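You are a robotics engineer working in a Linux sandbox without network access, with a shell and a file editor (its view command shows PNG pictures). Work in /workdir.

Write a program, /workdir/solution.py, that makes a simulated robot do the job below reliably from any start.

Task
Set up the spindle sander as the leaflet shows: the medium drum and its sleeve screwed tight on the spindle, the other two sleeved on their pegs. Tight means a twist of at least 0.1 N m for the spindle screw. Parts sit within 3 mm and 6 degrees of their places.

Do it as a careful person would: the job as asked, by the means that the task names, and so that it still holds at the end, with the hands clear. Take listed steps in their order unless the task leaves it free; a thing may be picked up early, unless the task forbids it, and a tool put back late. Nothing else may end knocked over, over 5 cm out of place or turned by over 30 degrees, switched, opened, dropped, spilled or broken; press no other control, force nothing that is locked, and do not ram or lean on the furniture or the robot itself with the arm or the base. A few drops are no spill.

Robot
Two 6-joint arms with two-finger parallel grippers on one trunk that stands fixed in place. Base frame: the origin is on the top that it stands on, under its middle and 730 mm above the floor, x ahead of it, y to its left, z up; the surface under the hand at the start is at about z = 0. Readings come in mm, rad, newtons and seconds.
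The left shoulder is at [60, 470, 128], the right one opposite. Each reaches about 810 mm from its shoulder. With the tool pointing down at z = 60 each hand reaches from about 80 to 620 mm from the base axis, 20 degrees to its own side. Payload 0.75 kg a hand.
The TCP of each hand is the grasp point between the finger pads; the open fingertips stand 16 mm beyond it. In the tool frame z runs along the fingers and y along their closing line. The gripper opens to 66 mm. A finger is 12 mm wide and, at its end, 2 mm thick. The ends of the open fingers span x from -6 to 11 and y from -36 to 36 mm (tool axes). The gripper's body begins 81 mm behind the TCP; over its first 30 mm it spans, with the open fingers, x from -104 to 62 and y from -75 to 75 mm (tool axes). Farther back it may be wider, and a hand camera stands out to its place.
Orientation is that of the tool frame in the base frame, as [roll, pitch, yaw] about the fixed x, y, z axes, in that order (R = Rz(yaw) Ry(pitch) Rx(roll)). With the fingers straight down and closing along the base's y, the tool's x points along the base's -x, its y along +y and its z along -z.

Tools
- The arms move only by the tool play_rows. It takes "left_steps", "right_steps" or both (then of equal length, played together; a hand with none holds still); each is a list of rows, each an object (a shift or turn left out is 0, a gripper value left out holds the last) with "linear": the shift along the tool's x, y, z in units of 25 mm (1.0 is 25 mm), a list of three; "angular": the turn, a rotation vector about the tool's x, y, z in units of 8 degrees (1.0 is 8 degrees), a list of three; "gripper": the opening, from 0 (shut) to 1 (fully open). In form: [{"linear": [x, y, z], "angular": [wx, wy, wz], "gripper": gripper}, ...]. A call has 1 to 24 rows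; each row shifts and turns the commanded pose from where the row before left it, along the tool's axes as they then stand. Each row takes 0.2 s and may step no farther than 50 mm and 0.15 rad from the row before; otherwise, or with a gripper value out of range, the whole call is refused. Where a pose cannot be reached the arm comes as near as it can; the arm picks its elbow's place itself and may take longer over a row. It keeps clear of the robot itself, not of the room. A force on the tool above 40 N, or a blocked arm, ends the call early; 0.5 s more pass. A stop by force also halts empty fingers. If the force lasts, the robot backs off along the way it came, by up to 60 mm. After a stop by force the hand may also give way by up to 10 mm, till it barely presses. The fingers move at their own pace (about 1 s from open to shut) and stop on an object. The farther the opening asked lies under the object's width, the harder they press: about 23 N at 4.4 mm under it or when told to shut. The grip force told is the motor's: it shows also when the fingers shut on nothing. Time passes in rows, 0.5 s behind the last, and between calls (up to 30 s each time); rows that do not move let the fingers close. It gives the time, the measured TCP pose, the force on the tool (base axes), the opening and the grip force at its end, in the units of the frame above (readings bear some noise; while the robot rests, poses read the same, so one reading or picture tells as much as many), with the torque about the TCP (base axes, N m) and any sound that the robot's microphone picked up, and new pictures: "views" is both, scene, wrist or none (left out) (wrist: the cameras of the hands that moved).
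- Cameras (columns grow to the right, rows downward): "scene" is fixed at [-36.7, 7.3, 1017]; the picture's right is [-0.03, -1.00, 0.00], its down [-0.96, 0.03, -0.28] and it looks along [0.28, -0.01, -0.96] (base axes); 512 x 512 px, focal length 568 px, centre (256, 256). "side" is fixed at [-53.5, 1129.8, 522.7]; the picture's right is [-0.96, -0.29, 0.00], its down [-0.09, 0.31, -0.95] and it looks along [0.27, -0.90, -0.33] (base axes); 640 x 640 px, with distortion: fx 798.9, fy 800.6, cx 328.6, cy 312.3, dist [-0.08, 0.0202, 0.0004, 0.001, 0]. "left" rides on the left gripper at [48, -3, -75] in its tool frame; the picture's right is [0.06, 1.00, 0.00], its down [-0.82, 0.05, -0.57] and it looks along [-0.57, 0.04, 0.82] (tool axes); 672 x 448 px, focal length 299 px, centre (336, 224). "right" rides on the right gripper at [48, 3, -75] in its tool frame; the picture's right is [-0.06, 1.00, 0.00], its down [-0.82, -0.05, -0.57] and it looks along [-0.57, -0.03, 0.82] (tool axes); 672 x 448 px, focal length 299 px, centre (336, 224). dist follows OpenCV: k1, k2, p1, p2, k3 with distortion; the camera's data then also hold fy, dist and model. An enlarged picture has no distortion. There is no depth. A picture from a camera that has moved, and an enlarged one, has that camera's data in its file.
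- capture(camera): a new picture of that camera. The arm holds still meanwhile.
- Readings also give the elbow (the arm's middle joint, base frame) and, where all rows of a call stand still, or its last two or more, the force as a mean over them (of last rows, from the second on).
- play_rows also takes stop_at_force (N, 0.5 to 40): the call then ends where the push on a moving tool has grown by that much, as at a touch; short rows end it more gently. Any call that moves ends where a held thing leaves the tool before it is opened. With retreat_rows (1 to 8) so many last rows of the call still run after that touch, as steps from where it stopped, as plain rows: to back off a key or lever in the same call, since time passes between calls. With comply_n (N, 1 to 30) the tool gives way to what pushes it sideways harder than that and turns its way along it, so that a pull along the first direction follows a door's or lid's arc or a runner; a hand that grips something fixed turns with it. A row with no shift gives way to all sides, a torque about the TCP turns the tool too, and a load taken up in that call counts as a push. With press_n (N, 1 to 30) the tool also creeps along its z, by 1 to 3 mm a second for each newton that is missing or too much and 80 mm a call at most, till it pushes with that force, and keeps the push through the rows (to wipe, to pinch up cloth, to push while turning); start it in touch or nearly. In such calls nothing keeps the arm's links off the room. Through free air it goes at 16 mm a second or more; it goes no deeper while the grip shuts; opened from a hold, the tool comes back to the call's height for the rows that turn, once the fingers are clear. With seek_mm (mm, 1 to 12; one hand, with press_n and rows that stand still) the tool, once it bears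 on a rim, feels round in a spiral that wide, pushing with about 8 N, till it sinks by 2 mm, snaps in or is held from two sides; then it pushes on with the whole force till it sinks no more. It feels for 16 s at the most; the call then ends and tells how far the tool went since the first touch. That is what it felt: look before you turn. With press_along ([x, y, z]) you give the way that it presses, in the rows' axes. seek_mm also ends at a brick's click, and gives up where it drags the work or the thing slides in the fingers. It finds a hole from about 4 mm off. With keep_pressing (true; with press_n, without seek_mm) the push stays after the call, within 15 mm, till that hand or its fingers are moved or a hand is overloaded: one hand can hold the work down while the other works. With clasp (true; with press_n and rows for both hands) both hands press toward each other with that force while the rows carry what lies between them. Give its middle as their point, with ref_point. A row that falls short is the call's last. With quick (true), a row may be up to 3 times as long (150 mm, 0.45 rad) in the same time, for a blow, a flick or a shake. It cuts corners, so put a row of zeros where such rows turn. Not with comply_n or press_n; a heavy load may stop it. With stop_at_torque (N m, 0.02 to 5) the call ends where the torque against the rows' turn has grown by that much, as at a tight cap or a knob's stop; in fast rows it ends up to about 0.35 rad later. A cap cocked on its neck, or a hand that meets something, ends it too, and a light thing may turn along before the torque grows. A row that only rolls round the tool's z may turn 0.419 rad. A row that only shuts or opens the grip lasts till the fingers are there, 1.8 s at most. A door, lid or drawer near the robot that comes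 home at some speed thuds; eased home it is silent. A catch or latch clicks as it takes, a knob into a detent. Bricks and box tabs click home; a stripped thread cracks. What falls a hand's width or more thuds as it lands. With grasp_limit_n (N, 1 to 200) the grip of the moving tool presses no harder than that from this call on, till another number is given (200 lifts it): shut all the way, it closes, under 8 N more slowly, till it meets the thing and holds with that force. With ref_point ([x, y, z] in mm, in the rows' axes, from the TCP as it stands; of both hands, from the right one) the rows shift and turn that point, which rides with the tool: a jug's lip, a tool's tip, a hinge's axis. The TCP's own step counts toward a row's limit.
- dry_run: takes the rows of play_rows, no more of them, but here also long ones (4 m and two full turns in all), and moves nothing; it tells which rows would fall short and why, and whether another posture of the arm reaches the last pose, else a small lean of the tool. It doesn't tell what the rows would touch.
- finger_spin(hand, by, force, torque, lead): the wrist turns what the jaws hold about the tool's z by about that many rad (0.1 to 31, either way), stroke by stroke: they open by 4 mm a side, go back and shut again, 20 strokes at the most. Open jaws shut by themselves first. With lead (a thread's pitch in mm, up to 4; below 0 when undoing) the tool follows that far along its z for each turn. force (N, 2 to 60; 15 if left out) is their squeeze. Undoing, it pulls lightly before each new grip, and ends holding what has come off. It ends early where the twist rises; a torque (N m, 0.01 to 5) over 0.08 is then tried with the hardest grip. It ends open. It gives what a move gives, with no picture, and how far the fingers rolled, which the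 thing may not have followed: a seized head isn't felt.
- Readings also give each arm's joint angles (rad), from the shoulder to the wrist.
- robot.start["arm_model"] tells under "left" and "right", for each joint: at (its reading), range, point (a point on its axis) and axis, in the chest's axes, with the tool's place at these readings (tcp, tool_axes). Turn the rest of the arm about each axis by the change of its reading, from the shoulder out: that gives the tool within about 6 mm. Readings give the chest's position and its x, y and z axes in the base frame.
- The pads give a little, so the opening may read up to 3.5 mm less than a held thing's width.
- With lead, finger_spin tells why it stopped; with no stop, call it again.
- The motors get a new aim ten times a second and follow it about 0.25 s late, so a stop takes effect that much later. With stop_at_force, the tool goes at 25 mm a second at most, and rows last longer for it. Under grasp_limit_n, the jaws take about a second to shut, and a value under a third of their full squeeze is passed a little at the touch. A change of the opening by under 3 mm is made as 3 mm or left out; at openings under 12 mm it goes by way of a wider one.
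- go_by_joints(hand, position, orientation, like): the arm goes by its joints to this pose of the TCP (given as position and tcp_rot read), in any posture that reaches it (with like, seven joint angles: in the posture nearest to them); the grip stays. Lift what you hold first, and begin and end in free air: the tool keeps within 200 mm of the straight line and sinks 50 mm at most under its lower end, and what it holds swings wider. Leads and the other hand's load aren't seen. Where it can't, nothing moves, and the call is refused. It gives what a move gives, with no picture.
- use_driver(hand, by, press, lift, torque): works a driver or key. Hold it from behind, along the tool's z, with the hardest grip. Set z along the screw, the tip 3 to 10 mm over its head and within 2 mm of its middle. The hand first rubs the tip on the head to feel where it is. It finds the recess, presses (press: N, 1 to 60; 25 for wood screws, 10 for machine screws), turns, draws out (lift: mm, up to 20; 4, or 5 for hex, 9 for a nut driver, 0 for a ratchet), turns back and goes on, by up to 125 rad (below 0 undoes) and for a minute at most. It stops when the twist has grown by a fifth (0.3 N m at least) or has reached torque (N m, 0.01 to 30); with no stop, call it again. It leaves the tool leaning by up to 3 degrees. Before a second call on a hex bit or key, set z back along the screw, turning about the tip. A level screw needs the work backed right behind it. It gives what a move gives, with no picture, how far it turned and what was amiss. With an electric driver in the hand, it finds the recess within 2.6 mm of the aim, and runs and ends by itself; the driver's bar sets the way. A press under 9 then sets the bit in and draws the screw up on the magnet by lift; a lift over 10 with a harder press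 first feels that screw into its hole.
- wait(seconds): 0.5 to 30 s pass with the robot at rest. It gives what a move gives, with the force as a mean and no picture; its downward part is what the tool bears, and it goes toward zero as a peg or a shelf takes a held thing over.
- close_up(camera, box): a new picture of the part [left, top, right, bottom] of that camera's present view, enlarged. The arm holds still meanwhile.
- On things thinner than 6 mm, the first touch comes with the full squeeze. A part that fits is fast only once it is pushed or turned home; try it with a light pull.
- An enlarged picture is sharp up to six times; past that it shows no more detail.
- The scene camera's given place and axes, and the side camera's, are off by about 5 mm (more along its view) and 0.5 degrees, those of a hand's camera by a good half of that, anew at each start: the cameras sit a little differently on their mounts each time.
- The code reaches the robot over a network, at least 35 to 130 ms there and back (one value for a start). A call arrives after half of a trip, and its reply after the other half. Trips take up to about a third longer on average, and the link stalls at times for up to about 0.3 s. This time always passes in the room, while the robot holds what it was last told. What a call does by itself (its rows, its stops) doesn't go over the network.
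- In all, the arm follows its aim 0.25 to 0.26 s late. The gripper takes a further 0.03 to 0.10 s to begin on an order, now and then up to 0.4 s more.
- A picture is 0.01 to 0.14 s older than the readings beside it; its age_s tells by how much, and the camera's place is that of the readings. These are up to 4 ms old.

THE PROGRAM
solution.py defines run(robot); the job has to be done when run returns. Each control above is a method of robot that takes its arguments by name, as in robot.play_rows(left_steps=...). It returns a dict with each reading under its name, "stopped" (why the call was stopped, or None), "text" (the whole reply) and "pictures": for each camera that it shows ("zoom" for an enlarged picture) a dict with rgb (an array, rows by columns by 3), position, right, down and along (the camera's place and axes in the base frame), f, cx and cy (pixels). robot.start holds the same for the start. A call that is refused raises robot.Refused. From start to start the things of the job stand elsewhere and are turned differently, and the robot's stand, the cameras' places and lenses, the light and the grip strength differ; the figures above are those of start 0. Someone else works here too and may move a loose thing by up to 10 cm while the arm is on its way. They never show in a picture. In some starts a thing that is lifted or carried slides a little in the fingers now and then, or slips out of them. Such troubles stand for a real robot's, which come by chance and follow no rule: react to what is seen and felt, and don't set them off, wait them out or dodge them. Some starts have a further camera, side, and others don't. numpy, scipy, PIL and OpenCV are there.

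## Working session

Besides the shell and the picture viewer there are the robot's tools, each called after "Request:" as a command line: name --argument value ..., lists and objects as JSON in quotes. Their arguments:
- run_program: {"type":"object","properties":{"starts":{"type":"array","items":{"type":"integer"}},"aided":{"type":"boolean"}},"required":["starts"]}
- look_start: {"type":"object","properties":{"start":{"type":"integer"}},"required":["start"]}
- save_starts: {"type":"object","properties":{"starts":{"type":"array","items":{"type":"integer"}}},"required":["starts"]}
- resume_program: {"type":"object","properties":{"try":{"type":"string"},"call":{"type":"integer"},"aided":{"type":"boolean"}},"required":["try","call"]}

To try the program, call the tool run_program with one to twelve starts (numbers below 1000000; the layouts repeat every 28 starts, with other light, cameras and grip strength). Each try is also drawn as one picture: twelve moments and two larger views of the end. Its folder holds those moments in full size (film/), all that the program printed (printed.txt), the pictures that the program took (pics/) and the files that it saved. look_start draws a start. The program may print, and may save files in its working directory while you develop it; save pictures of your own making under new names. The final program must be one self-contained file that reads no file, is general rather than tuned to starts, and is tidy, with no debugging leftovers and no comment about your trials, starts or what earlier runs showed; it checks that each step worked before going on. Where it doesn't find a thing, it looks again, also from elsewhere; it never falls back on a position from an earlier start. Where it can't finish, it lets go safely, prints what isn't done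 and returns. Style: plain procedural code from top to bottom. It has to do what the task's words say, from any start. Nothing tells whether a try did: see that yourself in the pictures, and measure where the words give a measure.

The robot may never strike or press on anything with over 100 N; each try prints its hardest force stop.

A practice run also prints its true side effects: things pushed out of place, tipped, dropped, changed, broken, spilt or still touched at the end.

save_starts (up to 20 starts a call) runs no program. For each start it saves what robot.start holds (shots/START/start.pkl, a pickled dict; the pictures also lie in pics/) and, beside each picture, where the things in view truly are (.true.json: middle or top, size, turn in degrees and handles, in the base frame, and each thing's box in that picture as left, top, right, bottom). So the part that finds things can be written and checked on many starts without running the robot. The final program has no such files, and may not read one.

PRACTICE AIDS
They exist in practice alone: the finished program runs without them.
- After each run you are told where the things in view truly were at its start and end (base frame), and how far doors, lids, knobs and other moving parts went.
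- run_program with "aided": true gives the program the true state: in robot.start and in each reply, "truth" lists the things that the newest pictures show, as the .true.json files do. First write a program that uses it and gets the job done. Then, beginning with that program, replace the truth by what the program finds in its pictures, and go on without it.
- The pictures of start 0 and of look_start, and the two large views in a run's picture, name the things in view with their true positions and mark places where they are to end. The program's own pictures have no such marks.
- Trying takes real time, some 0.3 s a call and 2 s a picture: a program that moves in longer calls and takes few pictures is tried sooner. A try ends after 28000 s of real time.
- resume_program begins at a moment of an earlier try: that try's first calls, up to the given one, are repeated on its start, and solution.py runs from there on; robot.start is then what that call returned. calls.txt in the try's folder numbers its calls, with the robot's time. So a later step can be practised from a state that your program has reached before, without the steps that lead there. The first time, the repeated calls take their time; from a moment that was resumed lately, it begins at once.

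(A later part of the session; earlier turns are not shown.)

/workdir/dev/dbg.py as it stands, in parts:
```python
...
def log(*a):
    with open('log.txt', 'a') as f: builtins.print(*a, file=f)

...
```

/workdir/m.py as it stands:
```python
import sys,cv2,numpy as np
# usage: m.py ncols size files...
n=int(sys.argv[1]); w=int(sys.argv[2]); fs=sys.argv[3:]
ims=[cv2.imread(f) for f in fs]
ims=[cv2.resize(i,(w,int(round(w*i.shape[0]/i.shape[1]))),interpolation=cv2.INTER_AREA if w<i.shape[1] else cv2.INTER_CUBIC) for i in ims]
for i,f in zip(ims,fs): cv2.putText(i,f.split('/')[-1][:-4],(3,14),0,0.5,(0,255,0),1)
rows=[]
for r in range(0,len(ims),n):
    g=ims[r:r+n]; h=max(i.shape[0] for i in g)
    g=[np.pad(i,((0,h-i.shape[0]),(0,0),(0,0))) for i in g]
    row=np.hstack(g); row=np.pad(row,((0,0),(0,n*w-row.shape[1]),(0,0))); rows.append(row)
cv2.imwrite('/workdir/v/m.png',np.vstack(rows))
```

View /workdir/v/m.png

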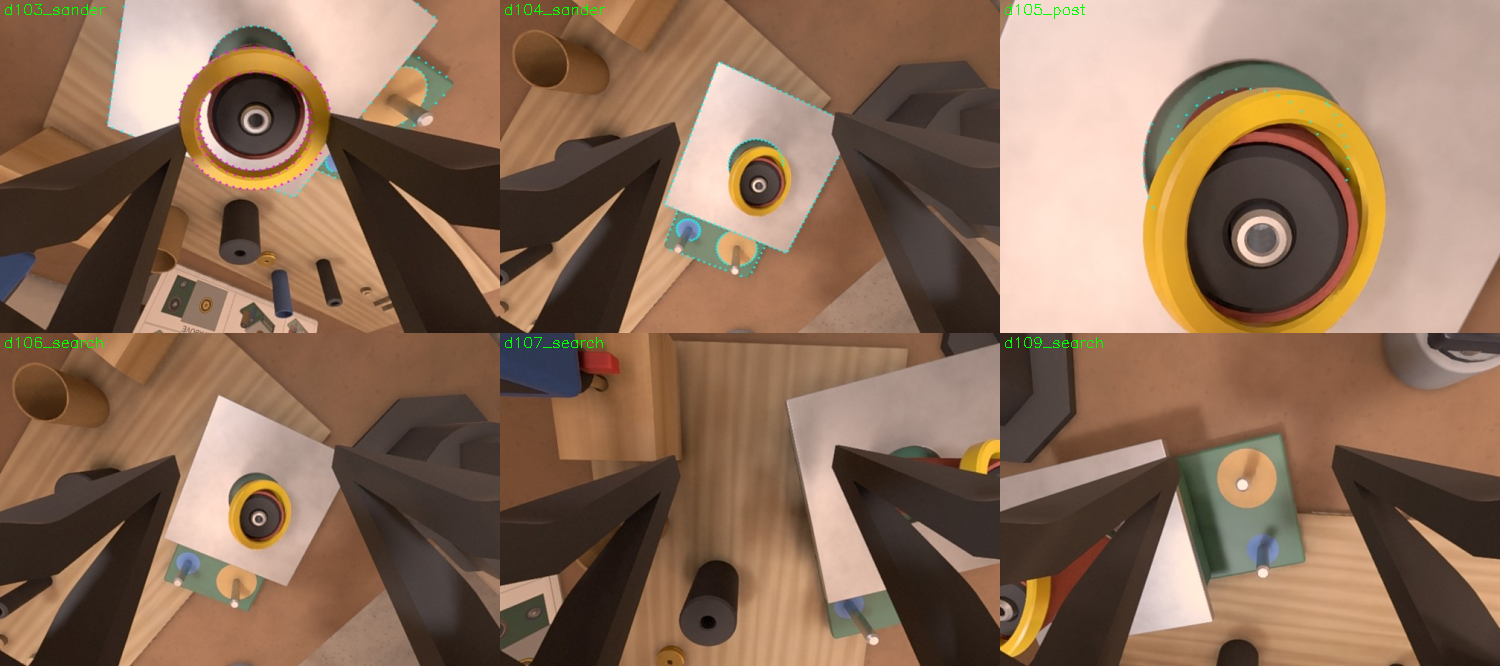

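```bash
cd /workdir && cat > lgs <<'E'
#!/bin/bash
# lgs run from to : log section
awk -v a="$2" -v b="$3" '$0 ~ "^===== "a {p=1} p && b != "" && $0 ~ "^(=====|dump) "b {exit} p' runs/$1/log.txt | grep -v "^travel\|   sink" | cut -c1-${4:-150}
E
chmod +x lgs; ./lgs 041_start137 screw driver
```

```text
===== screw 0 428.9
no plan screw
  part screw 76 0.2 [ 728.   -212.38   -3.77] [12.55 -5.32 -8.37] [ 0.96 -0.23  0.15]
  over 77 [0. 0. 0.]
  shifts {'small sleeve': 4}
===== screw 1 433.1
sander [0.98 0.98 0.55]
survey 441.9 large drum [443.  56.  47. 100.] small drum [431. -79.  47. 100.] large sleeve [ 417. -175.   46.  100.] small sleeve [ 567. -266.   14. 
plan screw 4.7 right -58 441.9 
  part screw 78 0.19 [190.49  -4.66  69.13] [  4.89   2.86 -16.04] [-0.88 -0.45  0.15]
  over 79 [0.22 0.13 0.11]
  shifts {}
===== screw 2 455.9
sander [0.98 0.98 0.57]
survey 467.3 large drum [443.  56.  47. 100.] small drum [431. -79.  47. 100.] small sleeve [ 567. -266.   14.   -2.] large sleeve [ 417. -175.   46. 
plan screw 4.6 right -50 467.3 
  part screw 80 0.35 [194.03 -49.01  80.82] [ 5.28  2.32 -4.54] [-0.78 -0.6   0.14]
  over 81 [0.27 0.27 0.2 ]
  shifts {'screw': 42}
plan screw 18.3 right -15 481.1 [   0.49   -0.86    0.15  262.36 -282.6    14.87]
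  part screw 82 0.25 [199.74 -42.59  80.95] [-5.47  1.03 -4.5 ] [0.96 0.22 0.15]
  over 83 [0.25 0.22 0.18]
  shifts {}
===== screw 3 494.5
sander [0.98 0.98 0.62]
survey 505.2 large drum [443.  56.  47. 100.] small drum [431. -79.  47. 100.] small sleeve [ 567. -266.   14.   -2.] large sleeve [ 417. -175.   46. 
plan screw 6.7 right -62 505.2 
  part screw 84 0.29 [ 166.03 -118.62   99.61] [-7.07  2.27 14.28] [-0.32  0.94  0.16]
  over 85 [0.24 0.2  0.17]
  shifts {}
===== screw 4 520.2
sander [0.98 0.98 0.64]
survey 533.7 large drum [443.  56.  47. 100.] small drum [431. -79.  47. 100.] small sleeve [ 567. -266.   14.   -2.] large sleeve [ 417. -175.   46. 
plan screw 18.8 right -15 533.7 [  -0.86    0.49    0.15  278.58 -298.82   14.87]
  part screw 86 0.13 [266.69 -90.39  85.41] [-1.72  8.71  0.11] [0.48 0.87 0.15]
  over 87 [0.27 0.24 0.23]
  shifts {'large sleeve': 2, 'screw': 62}
plan screw 4.6 right -58 547.8 
  part screw 88 0.23 [ 307.98 -142.36   88.09] [ 1.01 -6.98  2.83] [0.93 0.34 0.15]
  over 89 [0.26 0.13 0.12]
  shifts {'screw': 45}
plan screw 3.3 right -50 560.7 
  part screw 90 0.23 [ 334.73 -120.19   87.05] [-0.72  1.38  1.73] [ 0.34 -0.93  0.14]
  over 91 [0.23 0.21 0.15]
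  shifts {}
===== screw 5 571.5
sander [0.98 0.98 0.57]
survey 580.7 large drum [443.  56.  47. 100.] small drum [431. -79.  47. 100.] small sleeve [ 567. -266.   14.   -2.] large sleeve [ 417. -175.   46. 
plan screw 18.7 right -15 580.7 [  -0.86    0.49    0.15  278.58 -298.82   14.87]
  part screw 92 0.22 [266.39 -88.95  80.55] [-2.73  8.48 -4.85] [0.47 0.87 0.15]
  over 93 [0.26 0.24 0.21]
  shifts {'small drum': 2, 'screw': 94}
plan screw 3.6 right -50 594.6 
  part screw 94 0.1 [ 227.61 -149.27   67.82] [  5.04   4.9  -17.55] [-0.1  -0.98  0.14]
  over 95 [0.18 0.14 0.13]
  shifts {}
===== screw 6 605.5
sander [0.97 0.97 0.57]
survey 613.4 large drum [443.  56.  47. 100.] small drum [431. -79.  47. 100.] small sleeve [ 567. -266.   14.   -2.] large sleeve [ 417. -175.   46. 
plan screw 23.1 right -15 613.4 [   0.49   -0.86    0.15  262.36 -282.6    14.87]
  part screw 96 0.59 [521.83 -60.27  14.19] [6.52 2.15 9.58] [0.05 0.99 0.15]
  over 97 [0.33 0.24 0.06]
  shifts {'screw': 6}
  part screw 98 0.78 [521.66 -59.31   4.02] [ 6.35  3.11 -0.59] [0.08 0.98 0.15]
  part screw 99 0.76 [521.37 -59.11   3.89] [-0.29  0.2  -0.13] [0.08 0.98 0.16]
  pick miss [1.23 0.49 5.84]
  pick miss [-0.7  -0.11  0.12]
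  at grasp [-3.95  1.28 -5.52] [4.4 3.4 7. ] 644.1
shun right
===== screw 7 646.5
plan screw 22.3 right -15 646.5 [   0.49   -0.86    0.15  262.36 -282.6    14.87]
  part screw 100 0.75 [521.32 -61.47   4.22] [ 0.14  0.11 -0.15] [0.05 0.99 0.16]
  shifts {'screw': 3}
  part screw 101 0.81 [521.42 -61.94   4.  ] [ 0.92 -2.85 -0.88] [0.06 0.99 0.16]
  part screw 102 0.76 [521.5  -61.86   4.21] [0.08 0.08 0.21] [0.06 0.99 0.16]
  pick miss [0.39 1.13 1.65]
  at grasp [-1.54 -1.9  -6.97] [2.6 0.7 4.9] 658.8
shun right
===== screw 8 661.2
plan screw 23.0 right -15 661.2 [   0.49   -0.86    0.15  262.36 -282.6    14.87]
  part screw 103 0.78 [521.51 -61.58   3.37] [ 0.19 -0.11 -0.84] [0.06 0.99 0.16]
  shifts {'screw': 1}
  part screw 104 0.81 [521.34 -61.25   4.74] [0.02 0.22 0.52] [0.05 0.99 0.16]
  part screw 105 0.77 [520.82 -61.02   4.11] [-0.52  0.23 -0.63] [0.05 0.99 0.15]
  pick miss [ 0.84 -0.62  2.43]
  at grasp [ -2.32  -1.83 -12.11] [-0.7 -0.8  8.8] 674.3
shun right
===== screw 9 676.7
plan screw 23.0 right 15 676.7 [   0.49   -0.86    0.15  262.36 -282.6    14.87]
  part screw 106 0.63 [522.51 -59.75   0.19] [ 1.    1.83 -3.19] [0.05 0.99 0.15]
  over 107 [0.26 0.13]
  shifts {'screw': 2}
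  part screw 108 0.7 [522.31 -60.6    2.14] [ 0.8   0.97 -1.23] [0.04 0.99 0.15]
  part screw 109 0.66 [522.92 -60.63   2.24] [ 0.6  -0.03  0.09] [0.09 0.98 0.15]
  pick miss [-0.17 -0.44  1.13]
  at grasp [ -1.83  -3.18 -13.84] [-0.8 -1.8 10.1] 694.6
shun right
```

```bash
cd /workdir && R=runs/041_start137; python3 m.py 3 560 $R/d076*.jpg $R/d078*.jpg $R/d080*.jpg $R/d096*.jpg $R/d098*.jpg $R/d102*.jpg; cat src/g_survey.py
```

```text
# ---------------------------------------------------------------- mapping the bench with the scene camera

def bench_picture(robot, whole):
    """The work area in one sharp picture, joined from enlarged tiles of the scene camera's view."""
    side, back = len(whole.free), invert(whole.view)
    area = project(whole, carry(back, corners_of(slab(frame(origin=BENCH_MIDDLE), WORK_HALF, 0, 90))))
    low, high = np.clip(area.min(0), 0, side), np.clip(area.max(0), 0, side)
    counts = np.ceil((high - low) / (TILE * whole.f / carry(back, BENCH_MIDDLE)[2]) - 0.2).astype(int)
    step = int(min(np.ceil(((high - low) / counts).max()), side // counts.max()))
    origin = np.clip(np.round((low + high - step * counts) / 2), 0, side - step * counts).astype(int)
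    hull, tiles = cv2.convexHull(area.astype(np.float32)), {}
    for column, row in np.ndindex(*counts):
        corner = origin + step * np.array([column, row])
        if cv2.pointPolygonTest(hull, (corner + step / 2).tolist(), True) > -0.4 * step:
            reply = robot.close_up(camera='scene', box=np.r_[corner, corner + step].tolist())
            tiles[column, row] = reply['pictures']['zoom']
    (column, row), first = next(iter(tiles.items()))
    size = len(first['rgb'])
    rgb, taken = np.zeros((counts[1] * size, counts[0] * size, 3), np.uint8), np.zeros(counts[::-1], bool)
    for (i, j), tile in tiles.items():
        rgb[j * size:(j + 1) * size, i * size:(i + 1) * size], taken[j, i] = tile['rgb'], True
    pic = as_picture(dict(first, rgb=rgb, cx=first['cx'] + column * size, cy=first['cy'] + row * size))
    pic.free &= cv2.erode(np.kron(taken, np.ones((size, size), np.uint8)), np.ones((9, 9), np.uint8)) > 0
    return pic


def from_above(pic, middle, half, grain):
    """A picture as taken from the same place looking straight down: half mm round a point, grain mm a pixel."""
    eye, axes = pic.view[:3, 3], np.array([[0, -1, 0], [-1, 0, 0], [0, 0, -1.0]])
    size = (2 * np.broadcast_to(half, 2)[::-1] / grain).astype(int)
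    f, centre = (eye[2] - middle[2]) / grain, (size - 1) / 2 - ((middle - eye) @ axes)[:2] / grain
    rays = np.dstack([(np.stack(np.meshgrid(*map(np.arange, size)), -1) - centre) / f, np.ones(size[::-1])])
    pixels = np.clip(project(pic, rays @ axes.T @ pic.view[:3, :3]), -9, 9999).astype(np.float32)
    coarser = grain * pic.f / np.linalg.norm(middle - eye)
    image = sample(cv2.GaussianBlur(pic.image, (0, 0), 0.45 * coarser) if coarser > 1.6 else pic.image, pixels)
    free = cv2.erode(cv2.remap(pic.free.view(np.uint8), pixels, None, cv2.INTER_NEAREST), np.ones((5, 5)), borderValue=0)
    view = Record(image=image, f=f, centre=centre, view=frame(axes, eye), free=free > 0, held=None, maps=None)
    view.rgb = np.clip(image, 0, 255).astype(np.uint8)  #DBG
    return view


def silhouette(pic, points):
    """Which pixels the hull of these points covers."""
    mask = np.zeros(pic.free.shape, np.uint8)
    pixels = np.clip(project(pic, carry(invert(pic.view), points)), -9999, 9999)
    return cv2.fillConvexPoly(mask, cv2.convexHull(pixels.round().astype(np.int32)), 1) > 0


def corners_of(solid, margin=0):
    """Points whose hull is a box or cylinder, grown by a margin."""
    pose, half, is_round = solid
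    plan = circle_edges([0, 0, 0], 1, 20)[:, :2] if is_round else [(-1, -1), (-1, 1), (1, -1), (1, 1)]
    return carry(pose, np.array([(x, y, z) for x, y in plan for z in (-1, 1)]) * (half + margin))


def tints(pic, grain):
    """Brightness, redness and yellowness of each pixel against its surroundings, as logarithms."""
    logs = np.log(pic.image + 3) @ TINT
    weight = pic.free.astype(np.float32)
    for _ in range(2):
        around = [cv2.blur(cv2.blur(layer, (int(90 / grain),) * 2), (int(90 / grain),) * 2)
                  for layer in (logs * weight[..., None], weight)]
        found = logs - around[0] / (around[1][..., None] + 1e-4)
        weight = pic.free / (1 + np.square(found / np.float32([0.3, 0.1, 0.1])).sum(2) ** 2)
    return found


def peaks(pic, strength, spread, count):
    """Directions from the camera to the clearest blobs of a map that are some pixels wide."""
    smooth = cv2.GaussianBlur(strength * pic.free, (0, 0), spread)
    smooth -= cv2.blur(smooth, (2 * int(3 * spread) + 1,) * 2)
    tops = (smooth == cv2.dilate(smooth, np.ones((2 * int(spread) + 3,) * 2))) & (smooth > 0.1 * smooth.max())
    pixels = np.argwhere(tops)[np.argsort(-smooth[tops])[:count], ::-1]
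    return np.c_[(pixels - pic.centre) / pic.f, np.ones(len(pixels))] @ pic.view[:3, :3].T


def at_level(pic, ray, level):
    return pic.view[:3, 3] + ray * (level - pic.view[2, 3]) / ray[2]


def match(pic, guesses, outline, reach, doubt):
    """The pose in the base frame that fits best, starting from the guesses, and its share of the outline."""
    pose = slide_outline(pic, [invert(pic.view) @ guess for guess in guesses], outline, reach)
    pose, share, _ = fit_outline(pic, pose, outline, doubt)
    return pic.view @ pose, share


def spot_sander(cell, pic):
    """The sander's pose, searched all over a picture, or None."""
    def outline(eye):
        return sander_edges(eye, cell.fitted)

    top, square = from_above(pic, BENCH_MIDDLE + SANDER_LEVEL * UP, WORK_HALF, 4), rectangle_edges(0, [82.5, 82.5], 8)
    found = [(None, 0.55)]
    for x, y in np.ndindex(2, 5):
        guesses = [invert(top.view) @ frame(about_z(a * DEG), (230 + 200 * x, 200 * y - 400, SANDER_LEVEL))
                   for a in range(0, 90, 5)]
        place = (top.view @ slide_outline(top, guesses, lambda eye: square, 28))[:3, 3]
        guesses = [frame(about_z(a * DEG), place) for a in range(0, 360, 4)]
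        found.append(match(from_above(pic, place, 230, 1.6), guesses, outline, 8, [9, 9, 12, 0.04, 0.04, 0.05]))
    pose = max(found, key=lambda choice: choice[1])[0]
    log('sander', np.sort([s for _, s in found])[::-1][:3])  #DBG
    if pose is None:
        return None
    pose = match(from_above(pic, pose[:3, 3], 230, 0.7), [pose], outline, 2, [4, 4, 10, 0.04, 0.04, 0.02])[0]
    return frame(pose[:3, :3], at_level(pic, pose[:3, 3] - pic.view[:3, 3], SANDER_LEVEL))


def spot_board(cell, pic):
    """The poses of the board and of the leaflet behind it. The leaflet's is None if it does not show."""
    top = from_above(pic, BENCH_MIDDLE + BOARD_TOP * UP, np.add(WORK_HALF, 60), 2)
    mask_solids(top, sander_solids(cell))
    guesses = [frame(about_z(a * DEG), BENCH_MIDDLE + BOARD_TOP * UP) for a in np.arange(-12, 12.1, 0.75)]
    board, share = match(top, guesses, board_edges, 80, [9, 9, 9, 0.006, 0.006, 0.02])
    log('board', round(share, 2))  #DBG
    if share < 0.45:
        return None, None
    board = frame(about_z(np.arctan2(board[1, 0], board[0, 0])), at_level(pic, board[:3, 3] - pic.view[:3, 3], BOARD_TOP))
    guesses = [board @ frame(about_z(a * DEG), (LEAFLET_FOOT, y, -BOARD_TOP))
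               for a in range(-10, 11) for y in range(-240, 241, 40)]
    leaflet, share = match(top, guesses, leaflet_edges, 16, [9, 9, 4, 0.006, 0.02, 0.02])
    log('leaflet', round(share, 2))  #DBG
    return board, leaflet if share > 0.5 else None


def mask_solids(pic, solids, margin=3):
    for solid in solids:
        corners = corners_of(solid, margin)
        pic.free &= ~silhouette(pic, np.minimum(corners, [np.inf, np.inf, min(pic.view[2, 3] - 20, 280)]))


def floor_under(cell, name, place):
    """The level of what a part would rest on at a place, and the headings in which the board's edge falls off there."""
    local = carry(invert(cell.board), place)[:2]
    if name in STANDS and name != 'screw' and np.linalg.norm(local - STANDS[name][:2]) < 20:
        return BOARD_TOP + STANDS[name][2], []
    outward = [cell.board[:2, axis] * np.sign(local[axis])
               for axis in np.flatnonzero(np.abs(np.abs(local) - BOARD_HALF) < PARTS[name].r)]
    return BOARD_TOP * (np.abs(local) < BOARD_HALF).all(), [np.arctan2(y, x) for x, y in outward]


def resting(name, place, floor, heading=0.0, tilt=0.0):
    """A part's pose with its middle over a place, its axis tilted toward a heading, touching the floor."""
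    axes = about_z(heading) @ about_y(tilt)
    pose = frame(axes, place - axes[:, 2] * THINGS[name].h / 2)
    return shifted(pose, (floor - foot_level(name, pose)) * UP)


def stances(pic, name, ray, floor, slopes=()):
    """The ways in which a part could rest on a line of sight, in groups of like ones, each with how usual it is.

    slopes are the headings toward which it may lean off the board's edge.
    """
    if name == 'screw':
        groups = [(1, [(floor, heading, SCREW_TILT) for heading in HEADINGS]), (0.6, [(floor, 0, np.pi)])]
    elif PARTS[name].h > 30:
        groups = [(1, [(floor, 0, 0)]), (1, [(floor, heading, np.pi / 2) for heading in np.arange(0, 180, 10) * DEG])]
    else:
        groups = [(1, [(floor, 0, 0)]), *((1, [(0, heading, tilt * DEG) for tilt in (20, 30, 40, 50)]) for heading in slopes),
                  (0.7, [(floor, heading, tilt * DEG) for heading in HEADINGS[::2] for tilt in (12, 25, 40, 60)])]
    groups = [(usual, [resting(name, np.zeros(3), *stance) for stance in group]) for usual, group in groups]
    return [(usual, [shifted(pose, at_level(pic, ray, middle_of(name, pose)[2]) * [1, 1, 0]) for pose in group])
            for usual, group in groups]


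def likeness_of(name, tint):
    usual, spread = np.float32(COLOURS[PARTS[name].colour])
    return np.exp(-0.5 * np.square((tint - usual) / spread).sum(2))


def colour_fit(pic, likeness, name, pose):
    """How much of its colour there is on a part's outline, and how much just outside it."""
    part = PARTS[name]
    pieces = [(SHANK_RADIUS, 0, SHANK_LENGTH), (part.r, SHANK_LENGTH, part.h)] if name == 'screw' else [(part.r, 0, part.h)]
    inner, whole, outer = (np.any([silhouette(pic, corners_of(cylinder(pose, *piece), margin)) for piece in pieces], 0)
                           for margin in (0, 1.5, 6))
    inner &= ~np.all([silhouette(pic, corners_of(cylinder(pose, part.bore, z, z))) for z in (0, part.h)], 0)
    return [likeness[area & pic.free].sum() / (area.sum() + 1) for area in (inner, outer & ~whole)]


def match_stances(pic, name, groups, hiding):
    """For each group of stances the pose that fits best, and how well. The hiding solids are left out of the picture."""
    part = PARTS[name]
    near = from_above(pic, middle_of(name, groups[0][1][0]), part.h / 2 + part.r + 40, 0.35 if name == 'screw' else 0.6)
    mask_solids(near, hiding)
    found = []
    for usual, guesses in groups:
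        doubt = [5, 5, 1, 0.002, 0.002, 0.002] if len(guesses) == 1 else [1, 5, 5, 0.1, 0.02, 0.002]
        pose, share = match(near, guesses, lambda eye: part_edges(name, eye), 36 if part.h > 30 else 24, doubt if usual > 0.9 else [3, 3, 3, 0.15, 0.15, 0.002])
        found.append((usual * share, pose))
    return found


def spot_on_bench(cell, pic, names):
    """Poses in which the named parts may lie on the bench or the board, as (score, name, pose)."""
    top = from_above(pic, BENCH_MIDDLE + 30 * UP, np.add(WORK_HALF, 90), 1.2)
    hiding = sander_solids(cell) + fixed_solids(cell)
    hiding.append(cylinder(cell.board @ frame(origin=(*STANDS['screw'][:2], 0)), STAND_RADIUS, 0, STANDS['screw'][2]))
    mask_solids(top, hiding)
    for arm in cell.arms:
        if tool_now(arm)[2, 3] < pic.view[2, 3] - 300:
            top.free &= ~silhouette(top, carry(tool_now(arm), 1.1 * hand_shape(FULL_OPENING)[:, :3]))
    top.free &= silhouette(top, corners_of(slab(frame(origin=cell.board[:3, 3] * [0, 1, 0] + BENCH_MIDDLE), BENCH_HALF, 0, 0)))
    tint, found = tints(top, 1.2), []
    for name in names:
        likeness = likeness_of(name, tint)
        for ray in peaks(top, likeness, 0.6 * PARTS[name].r + 1, 16 if name == 'screw' else 6):
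            groups = stances(top, name, ray, *floor_under(cell, name, at_level(top, ray, BOARD_TOP + 5)))
            for share, pose in match_stances(pic, name, groups, hiding):
                inner, outer = colour_fit(top, likeness, name, pose)
                found.append((share * max(inner - outer, 0) ** 0.5, name, pose))
    DBG.top = top  #DBG
    return found


def spot_on_sander(cell, pic, name):
    """Poses in which a part may have fallen onto the sander's table or plate, as (score, name, pose)."""
    pic = Record(**{**vars(pic), 'view': invert(cell.sander) @ pic.view})
    table, plate, *posts = sander_solids(Record(sander=np.eye(4), fitted=cell.fitted))
    top = from_above(pic, np.array([45.0, 0, 0]), (190, 130), 0.8)
    mask_solids(top, posts)
    on_table = top.free & silhouette(top, corners_of(slab(np.eye(4), np.subtract(TABLE_HALF, 4), 0, 0)))
    if not on_table.any():
        return []
    logs = np.log(top.image + 3) @ TINT
    strength = likeness = likeness_of(name, logs - np.median(logs[on_table], axis=0) + np.float32(COLOURS['steel'][0]))
    if PARTS[name].colour == 'steel':
        hole = silhouette(top, corners_of(cylinder(np.eye(4), HOLE_RADIUS + 2, 0, 0)))
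        strength = likeness * np.where(on_table & ~hole, edge_maps(top).max(0)[1:-1, 1:-1], ~silhouette(top, corners_of(table, 3)))
    strength = strength * np.any([silhouette(top, corners_of(solid, 10)) for solid in (table, plate)], 0)
    found = []
    for ray in peaks(top, strength.astype(np.float32), PARTS[name].r, 8):
        high = (np.abs(at_level(top, ray, 4)[:2]) < np.add(TABLE_HALF, 3)).all()
        for share, pose in match_stances(pic, name, stances(top, name, ray, 0 if high else PLATE_TOP), posts + [table] * (not high)):
            inner, outer = colour_fit(top, likeness, name, pose)
            found.append((share * max(inner * (inner - 0.7 * outer), 0) ** 0.5, name, cell.sander @ pose))
    return found


def covers(name, pose, point):
    """Whether a point lies within a part or just beyond its ends."""
    x, y, z = carry(invert(pose), point)
    return np.hypot(x, y) < PARTS[name].r and -10 < z < PARTS[name].h + 10


def spot_parts(cell, pic, names, least=0.18, sought=None):
    """The poses of those of the named parts that a picture shows with at least that score.

    The sought part is looked for on top of the sander as well.
    """
    choices = spot_on_bench(cell, pic, names) + (spot_on_sander(cell, pic, sought) if sought else [])
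    choices = [(score * 0.6 ** sum(np.linalg.norm(middle_of(name, pose) - place) < 20 for place in cell.misses[name]),
                name, pose) for score, name, pose in choices]
    DBG.choices = choices  #DBG
    found = {}
    for score, name, pose in sorted(choices, key=lambda choice: -choice[0]):
        taken = any(covers(other, known, middle_of(name, pose)) for other, known in found.items())
        if score > least and name not in found and not taken:
            found[name] = pose
    return found


def spot_driver(cell, pic):
    """The pose in which the driver lies on the bench or the sander or, if it does not, its pose in its block."""
    top, middle = from_above(pic, BENCH_MIDDLE + 30 * UP, np.add(WORK_HALF, 90), 1.2), DRIVER.grip * UP
    found = [(cell.stand @ frame(origin=middle), 0.55)]
    for ray in peaks(top, likeness_of('small sleeve', tints(top, 1.2)), 16, 4):
        on_table = (np.abs(carry(invert(cell.sander), at_level(top, ray, SANDER_LEVEL + DRIVER.r))[:2]) < TABLE_HALF).all()
        place = at_level(top, ray, DRIVER.r + (SANDER_LEVEL if on_table else floor_under(cell, 'screw', at_level(top, ray, 30))[0]))
        guesses = [frame(about_z(heading * DEG) @ about_y(-np.pi / 2), place) for heading in range(0, 360, 4)]
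        found.append(match(from_above(pic, place, 240, 1.0), guesses, handle_outline(0, False), 30, [3, 9, 9, 0.05, 0.1, 0.02]))
    log('driver', np.round([s for _, s in found], 2), *[p[:3, 3].round() for p, _ in found])  #DBG
    return max(found, key=lambda choice: choice[1])[0] @ frame(origin=-middle)


def loose_names(cell):
    return [name for name in PARTS if name not in cell.fitted and all(arm.held != name for arm in cell.arms)]


def survey(cell, sought=None):
    """Parks the arms and maps the bench anew. Returns whether the sander and the board are known."""
    for arm in cell.arms:
        park(cell, arm)
    pic = bench_picture(cell.robot, cell.camera)
    savepic(pic, 'bench%d.pkl' % DBG.t)  #DBG
    pic.view = shifted(pic.view, cell.scene_shift)
    sander, marks = spot_sander(cell, pic), [[0, 0, 0], [PLATE_END, 0, 0]]
    if sander is not None and (not cell.mapped or np.abs(carry(sander - cell.sander, marks)[:, :2]).max() > 10):
        log('sander at', sander[:3, 3], sander[:2, 2] / DEG)  #DBG
        cell.sander = sander
        if not cell.mapped:
            board, cell.leaflet = spot_board(cell, pic)
            if board is None:
                return False
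            cell.board, cell.stand, cell.driver, cell.mapped = board, stand_on(board), stand_on(board), True
        cell.sander = shifted(sander, -sander_gap(cell.board, sander) * UP)
    if sought == 'driver':
        cell.driver, sought = spot_driver(cell, pic), None
    if cell.mapped:
        cell.parts = spot_parts(cell, pic, loose_names(cell), sought=sought)
        log('survey', DBG.t, *['%s %s' % (n, np.r_[middle_of(n, p), p[2, 2] * 100].round()) for n, p in cell.parts.items()])  #DBG
    return cell.mapped
```

View /workdir/v/m.png

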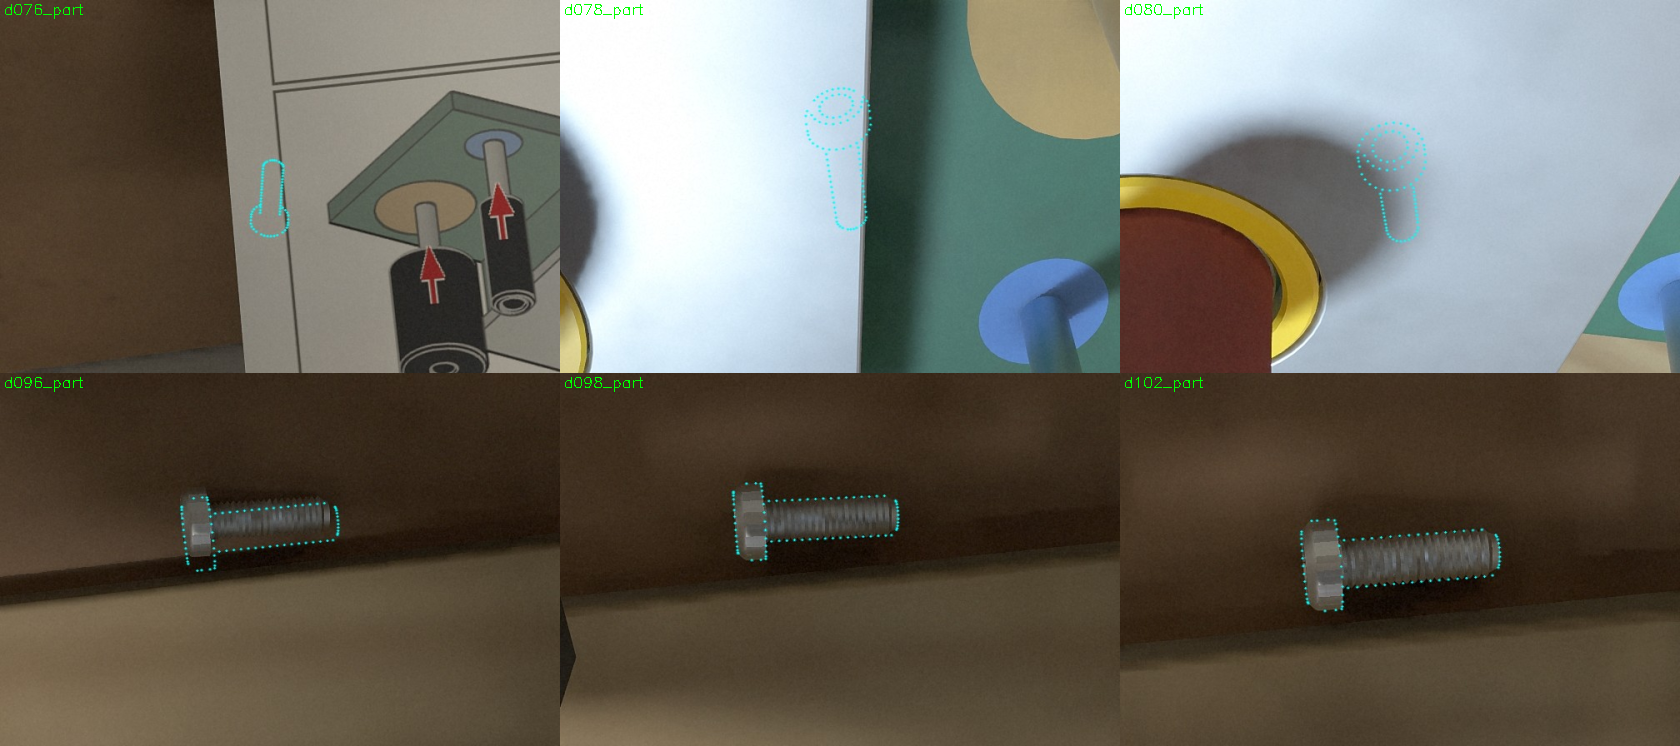

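```bash
cd /workdir && for r in 040_start116 040_start125; do echo "#### $r"; ./lgs $r screw driver 130 | grep -v "  sander\|pick miss\|^sander\|shifts"; done
```

```text
#### 040_start116
===== screw 0 371.2
survey 378.8 large drum [484.  12.  46. 100.] small sleeve [ 279. -269.   46.  100.] large sleeve [ 411. -216.   46.  100.] small 
plan screw 18.1 left -15 378.8 [  0.49   0.86   0.15 297.72 314.59  14.87]
  part screw 65 0.33 [114.09   1.26  88.63] [-1.07 -1.82  6.23] [-0.19  0.97  0.14]
  over 66 [0.41 0.27 0.27]
plan screw 4.7 left -50 395.4 
  part screw 67 0.32 [109.29  32.36  77.7 ] [ 1.37 -4.8  -4.37] [-0.17  0.97  0.14]
  over 68 [0.21 0.2  0.15]
===== screw 1 406.8
survey 418.9 small sleeve [ 279. -269.   46.  100.] large drum [484.  12.  46. 100.] large sleeve [ 411. -216.   46.  100.] small 
plan screw 4.5 right -54 418.9 
  part screw 69 0.42 [ 147.59 -102.42   76.6 ] [ 4.46 -1.23 -6.74] [-0.98 -0.18  0.11]
  over 70 [0.35 0.26 0.22]
plan screw 4.1 right -50 433.1 
  part screw 71 0.41 [131.23 -85.01  67.97] [ -1.48  10.34 -15.02] [ 0.14 -0.98  0.14]
  over 72 [0.39 0.35 0.35]
plan screw 5.2 left -50 445.2 
  part screw 73 0.17 [142.28   6.68  79.74] [ 2.46  3.   -3.33] [-0.05  0.99  0.14]
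  over 74 [0.23 0.19 0.19]
===== screw 2 464.0
survey 474.9 small sleeve [ 279. -269.   46.  100.] large drum [484.  12.  46. 100.] large sleeve [ 411. -216.   46.  100.] small 
plan screw 4.2 left -54 474.9 
  part screw 75 0.18 [163.82  48.67  74.81] [-4.54  1.06 -8.87] [-0.05  0.99  0.15]
  over 76 [0.24 0.18 0.15]
===== screw 3 486.8
survey 496.4 small sleeve [ 279. -269.   46.  100.] large drum [484.  12.  46. 100.] large sleeve [ 411. -216.   46.  100.] small 
plan screw 18.1 left -15 496.4 [  0.49   0.86   0.15 297.72 314.59  14.87]
  part screw 77 0.39 [115.41   3.84  74.74] [ 0.23  0.67 -7.69] [-0.19  0.97  0.14]
  over 78 [0.31 0.28 0.27]
plan screw 4.3 left -54 512.7 
  part screw 79 0.19 [129.7   51.59  86.46] [-0.29 10.05  3.74] [-0.16  0.98  0.14]
  over 80 [0.17 0.12 0.11]
===== screw 4 523.9
survey 534.8 small sleeve [ 279. -269.   46.  100.] large drum [484.  12.  46. 100.] large sleeve [ 411. -216.   46.  100.] small 
plan screw 3.8 left -50 534.8 
  part screw 81 0.26 [210.1   68.01  79.81] [-5.47  2.47 -4.97] [0.97 0.18 0.17]
  over 82 [0.28 0.24 0.19]
plan screw 3.7 left -50 548.0 
  part screw 83 0.26 [268.75  67.8   86.32] [-0.7  -1.03  0.08] [-0.18  0.98  0.13]
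  over 84 [0.09 0.07 0.07]
===== screw 5 559.0
survey 569.0 small sleeve [ 279. -269.   46.  100.] large drum [484.  12.  46. 100.] large sleeve [ 411. -216.   46.  100.] small 
plan screw 17.9 left 0 569.0 [  0.     0.99   0.15 483.34 271.59  14.87]
  part screw 85 0.39 [114.89  -2.68  80.71] [-1.17 -0.61 -1.69] [-0.21  0.97  0.14]
  over 86 [0.3  0.23 0.22]
plan screw 17.8 left 15 586.6 [  0.49   0.86   0.15 476.94 213.19  14.87]
  part screw 87 0.24 [175.99  22.1   84.99] [10.8  -2.86  1.32] [0.97 0.16 0.17]
  over 88 [0.19 0.15 0.13]
===== screw 6 598.4
survey 609.5 small sleeve [ 279. -269.   46.  100.] large drum [484.  12.  46. 100.] large sleeve [ 411. -216.   46.  100.] small 
plan screw 3.6 left -50 609.5 
  part screw 89 0.46 [500.98 219.72  14.81] [-5.97  1.08 -1.81] [-0.34  0.93  0.17]
  over 90 [0.35 0.12]
plan screw 4.0 left -50 621.0 
  part screw 91 0.9 [504.86 220.72  17.87] [ 2.89 -3.22  1.32] [-0.54  0.83  0.15]
  part screw 92 0.84 [503.63 221.44  17.97] [ 1.65 -2.5   1.42] [-0.54  0.83  0.16]
  part screw 93 0.79 [503.85 221.64  18.44] [0.22 0.2  0.48] [-0.54  0.83  0.16]
  at grasp [1.21 0.04 0.39] [ 0.1 -0.7  2.4] 642.8
  width -1.4 32.4
  held screw 94 0.77 [ 0.24 -0.53 -0.77] [-1.49 -0.95 -0.  ] y 0.03
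  changed 0.92 4.6
  held screw 95 0.83 [-2.58  0.34 -1.55] [0.82 1.63 0.  ] y 0.02
 hover [-0.74 -1.36  6.39] [-0.    0.14] [0.2 0.  2.1]
 hover [1.65 0.35 5.83] [-0.08  0.1 ] [ 0.3 -0.5  0.3]
 hover [-0.11 -0.42  5.37] [ 0.06 -0.02] [0.1 0.1 1.4]
 entered [ 0.3   0.56 -5.66] [ 0.17 -0.04] [1.3 0.  0.8]
 down 0.2 [ 0.1  -0.06  7.99] [0.26 0.05] [ 0.8 -0.7  0.9]
  post screw 103 0.96 [-0.43 -0.46  5.37] [0.4  0.96 0.96 0.96 0.42] [ 0.4  5.4  5.7  6.  13.4]
dump screw call 433
#### 040_start125
===== screw 0 573.2
plan screw 10.7 right -90 573.2 [  0.     0.99   0.15 396.06 -54.26  14.87]
  part screw 116 0.57 [398.97 -54.68  12.32] [-1.24 -0.41 -4.4 ] [ 0.96 -0.22  0.15]
  over 117 [0.39 0.21 0.14]
  part screw 118 0.82 [399.78 -54.52  16.77] [-0.43 -0.25  0.05] [ 0.95 -0.27  0.15]
  part screw 119 0.75 [400.2  -55.21  16.45] [ 0.42 -0.69 -0.32] [ 0.95 -0.27  0.15]
  at grasp [0.4  1.15 0.83] [-0.3 -0.2  1.2] 594.5
  width -1.2 26.4
  held screw 120 0.8 [ 0.31 -1.09 -0.61] [-2.81  0.12 -0.01] y -0.04
put down screw [396.06 -54.26  14.87] [0.   0.99 0.15] 1.1204281325649055
===== screw 1 621.3
plan screw 3.7 left -50 621.3 
  part screw 121 0.89 [394.11 -43.03  15.23] [-1.21 -1.66 -1.41] [0.01 0.99 0.16]
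  part screw 122 0.87 [394.56 -43.5   15.77] [-0.75 -2.14 -0.87] [0.01 0.99 0.17]
  part screw 123 0.82 [394.95 -43.7   16.7 ] [ 0.39 -0.2   0.93] [0.01 0.99 0.16]
  at grasp [-0.59  0.34 -0.36] [-0.8  0.3  2.5] 649.7
  width -1.5 25.9
  held screw 124 0.88 [ 0.55 -1.22 -0.51] [-3.46 -0.46  0.02] y 0.07
  changed 0.57 6.1
  held screw 126 0.55 [-3.24 -1.99 -1.07] [-5.74  0.87 -0.04] y 0.14
  changed 0.62 3.3
  held screw 128 0.57 [-0.65  0.21 -0.84] [ 0.23  0.65 -0.  ] y 0.13
 hover [-0.83  0.03  6.6 ] [ 0.65 -0.35] [ 0.1 -0.2  1.4]
  changed 0.43 3.2
  held screw 130 0.93 [-8.63  2.19  3.19] [ 6.76 25.32 -0.73] y -0.02
 hover [-6.93  6.04  9.  ] [ 18.12 -17.83] [ 0.7 -1.   2.5]
 hover [0.3  2.7  0.27] [-0.4  -0.22] [-1.1  3.1  0.3]
 hover [ 0.63  0.35 -0.13] [ 0.   -0.47] [ 1.3 -4.9  6.6]
 entered [ 0.76  1.8  -0.96] [-0.33 -0.77] [-1.2  0.1 12.4]
 hover [ 6.77  3.48 -1.23] [-1.95 -0.5 ] [-0.6  1.4  9.1]
 hover [ 2.7   7.63 -9.45] [-1.87 -1.03] [-2.1 -1.1  3.9]
 hover [  8.66  -0.53 -17.04] [-3.86 -0.63] [-1.7  3.8  5. ]
 hover [  7.77   1.39 -16.89] [-3.62 -1.04] [-0.1  1.5  5.7]
 hover [  7.54   2.73 -16.9 ] [-3.66 -1.17] [-2.6  3.3  4.8]
  changed 0.51 5.7
  held screw 140 0.45 [ 0.63 -4.32  1.05] [-11.92   0.01  -0.  ] y 0.06
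 hover [  6.23  -0.88 -15.94] [2.3  9.24] [-1.3  1.2  4.8]
 hover [ 30.09   8.06 -37.89] [-4.29 -0.39] [ 1.9 -2.9  0.1]
 hover [ 32.39  10.42 -47.  ] [-5.63 -1.59] [ 2.2 -5.9  0.6]
  changed 0.49 3.1
  held screw 144 0.58 [-0.03 -1.83 -0.64] [-5. -0.  0.] y -0.06
 hover [ 32.3    9.22 -33.08] [-2.03  2.78] [0.  1.1 0.6]
 hover [ 41.17  15.38 -33.63] [-4.32 -1.08] [-0.3  0.3  0.8]
shun left
  held screw 147 0.5 [ 0.08 -0.32  0.79] [-0.05 -0.23 -0.  ] y -0.1
ADRIFT [  0.27 -17.91  34.25  -0.24 -19.73   2.89]
  changed 0.54 8.2
  held screw 148 0.58 [ 0.01 -0.22 -0.07] [-0.57  0.13 -0.  ] y -0.13
  changed 0.62 2.2
  held screw 150 0.59 [ 0.06 -0.79  0.6 ] [-1.37 -0.26 -0.  ] y -0.2
 hover [-9.96 -1.11 13.78] [-5.95 -1.28] [-0.2  0.6 -2. ]
  changed 0.56 5.7
  held screw 153 0.48 [-0.12 -0.44  0.95] [-0.23  0.06  0.  ] y -0.19
 hover [-9.77 -1.7  15.22] [-6.08 -1.17] [-0.3  0.3 -1. ]
  changed 0.49 8.2
  held screw 155 0.56 [0.72 1.06 1.1 ] [ 3.81 -0.01 -0.  ] y -0.21
 hover [-10.5   -0.89  16.73] [-2.69 -3.06] [ 0.5  0.7 -0.7]
  changed 0.65 2.2
  held screw 157 0.52 [-0.05 -2.09  0.16] [-5.4   0.16 -0.01] y -0.27
 hover [ -5.75 -12.11  19.05] [-7.97  2.33] [ 0.9  0.  -1.1]
 hover [-7.04 -2.44 40.69] [-5.23 -0.16] [ 0.1  3.  -4.1]
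 hover [-7.04 -2.64 41.33] [-5.17 -0.16] [-0.4  2.2 -3.1]
 hover [ -6.76 -12.54  40.73] [-4.54 -1.97] [-0.5  3.1 -3.3]
 hover [ -6.55 -10.95  44.27] [-4.3  -1.37] [-1.3  2.1 -4.2]
 hover [ -6.76 -10.88  44.88] [-4.35 -1.38] [ 0.1  2.4 -4.1]
  changed 0.56 2.0
  held screw 164 0.59 [-0.09 -1.18  0.78] [-2.06  0.14  0.  ] y -0.36
 hover [-6.99 -0.86 47.99] [-6.08  1.3 ] [ 0.1  0.9 -2.3]
 hover [-9.05 -7.65 48.28] [-5.25 -0.11] [-0.6  1.1 -0.6]
 hover [-8.65 -7.67 48.57] [-5.09 -0.1 ] [ 0.   1.9 -0.6]
 hover [-8.79 -7.74 48.75] [-5.11 -0.11] [-0.5  1.4 -1.6]
 hover [-8.86 -7.78 48.92] [-5.1  -0.11] [-0.9  1.8 -1.2]
shun left
STOP 775.1 left stopped in row 24 (left hand): the arm was blocked; the commanded pose is now the measured one
survey 775.1 large sleeve [ 312. -343.   46.  100.] small sleeve [ 213. -287.   46.  100.] large drum [ 434. -140.   47.  100.] sm
  held screw 170 0.53 [-0.45  0.01 -0.12] [ 0.06  0.33 -0.03] y -0.4
 hover [ 2.24 -1.74  4.28] [0.11 0.02] [ 0.5 -1.8  1.6]
  changed 0.41 1.6
  held screw 174 0.58 [-0.48  0.72 -1.31] [ 0.38 -0.17  0.  ] y -0.38
 hover [-0.77  0.51  6.37] [ 0.5  -0.47] [-0.3 -0.1  1.4]
 hover [1.63 0.37 4.07] [-0.09 -0.  ] [ 0.6 -1.   1.2]
 hover [-0.48 -1.26  3.92] [-0.04  0.02] [-0.7 -1.4  2.1]
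  changed 0.45 0.3
  held screw 178 0.56 [ 0.27 -3.3  -1.16] [-10.67  -0.51   0.05] y -0.39
 hover [ 1.93 -2.72  4.18] [-8.27  6.5 ] [ 0.2 -0.7  0.9]
 hover [0.77 0.24 5.29] [-0.21 -0.02] [-0.2  0.4  1.6]
 entered [-1.   -0.22 -5.66] [ 0.02 -0.17] [-0.2 -2.3  1.5]
 down 0.6 [-0.92 -1.02  9.3 ] [ 0.29 -0.11] [-1.3 -0.8  1. ]
  post screw 183 0.2 [ 0.46 -0.84 -0.92] [0.2  0.16 0.08 0.08 0.08] [-0.9  2.6  5.7  9.7 13.4]
  not on post True
===== screw 2 821.3
survey 830.5 large sleeve [ 312. -343.   46.  100.] small sleeve [ 213. -287.   46.  100.] large drum [ 434. -140.   47.  100.] sm
plan screw 5.0 right -62 830.5 
  part screw 184 0.22 [ 135.52 -177.8    75.69] [-5.51  4.49 -5.08] [ 0.02 -0.99  0.14]
  over 185 [0.32 0.3  0.26]
plan screw 10.0 right 90 841.3 [  0.     0.99   0.15 358.51 -11.95  14.87]
  part screw 186 0.46 [ 142.47 -210.28   78.26] [-1.68  0.04 -2.46] [-0.08  0.98  0.15]
  over 187 [0.36 0.36 0.35]
  part screw 188 0.49 [ 142.82 -212.06   84.67] [-1.33 -1.74  3.95] [-0.08  0.98  0.16]
shun right
===== screw 3 854.7
plan screw 10.7 right -90 854.7 [  0.     0.99   0.15 396.06 -54.26  14.87]
  part screw 189 0.32 [ 143.39 -210.56   77.02] [ 0.53  0.67 -3.75] [-0.08  0.99  0.15]
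  over 190 [0.31 0.29 0.26]
plan screw 8.3 right -62 863.9 
  part screw 191 0.25 [ 149.47 -219.88   71.93] [-3.78 -1.71 -9.05] [0.98 0.09 0.19]
  over 192 [0.24 0.24 0.2 ]
===== screw 4 878.3
survey 889.3 large sleeve [ 312. -343.   46.  100.] small sleeve [ 213. -287.   46.  100.] large drum [ 434. -140.   47.  100.] sm
plan screw 5.4 right -58 889.3 
  part screw 193 0.29 [ 135.1  -177.8    82.73] [-5.43 -1.14  1.95] [ 0.08 -0.99  0.14]
  over 194 [0.24 0.19 0.18]
===== screw 5 899.8
survey 907.6 large sleeve [ 312. -343.   46.  100.] small sleeve [ 213. -287.   46.  100.] large drum [ 434. -140.   47.  100.] sm
plan screw 18.4 right -15 907.6 [  0.     0.99   0.15 358.51 -11.95  14.87]
  part screw 195 0.76 [ 109.49 -106.67    5.71] [-3.07  2.08  1.17] [-0.21  0.96  0.16]
  part screw 196 0.72 [ 109.27 -107.5     4.52] [-3.29  1.26 -0.02] [-0.22  0.96  0.16]
  part screw 197 0.71 [ 110.44 -107.85    7.51] [ 1.16 -0.35  2.99] [-0.21  0.96  0.15]
  at grasp [-2.14  0.14 -0.37] [-0.6 -0.1  1.4] 938.1
  width 12.2 26.4
put down screw [358.51 -11.95  14.87] [0.   0.99 0.15] 1.4571234853111736
===== screw 6 959.1
plan screw 3.8 left -50 959.1 
  part screw 198 0.85 [359.22  -4.44  16.27] [ 0.29 -4.34 -0.38] [-0.03  0.99  0.16]
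  part screw 199 0.87 [358.91  -5.07  16.3 ] [-0.02 -4.96 -0.35] [-0.03  0.99  0.16]
  part screw 200 0.79 [358.47  -4.35  16.22] [-0.45  0.72 -0.08] [-0.03  0.99  0.16]
  at grasp [-0.78 -0.47 -0.49] [-0.2 -0.6  2.2] 985.7
  width -1.5 25.9
  held screw 201 0.88 [-0.41 -0.3  -1.19] [-0.95  1.17  0.  ] y 0.06
 hover [-0.47  0.02  3.48] [-0.22  0.08] [-1.   1.   0.4]
  changed 0.96 1.9
  held screw 205 0.77 [-0.   -0.21  0.17] [-0.51  0.25  0.  ] y 0.04
 entered [ 0.46  0.51 -7.51] [0.14 0.5 ] [-0.1 -1.4  1.4]
 down -0.5 [0.61 0.09 9.13] [0.04 0.16] [ 0.5 -0.8  1.7]
  post screw 208 0.98 [ 0.54 -0.4   5.95] [0.56 0.95 0.95 0.98 0.27] [ 0.9  5.4  5.7  5.9 13. ]
dump screw call 691
```

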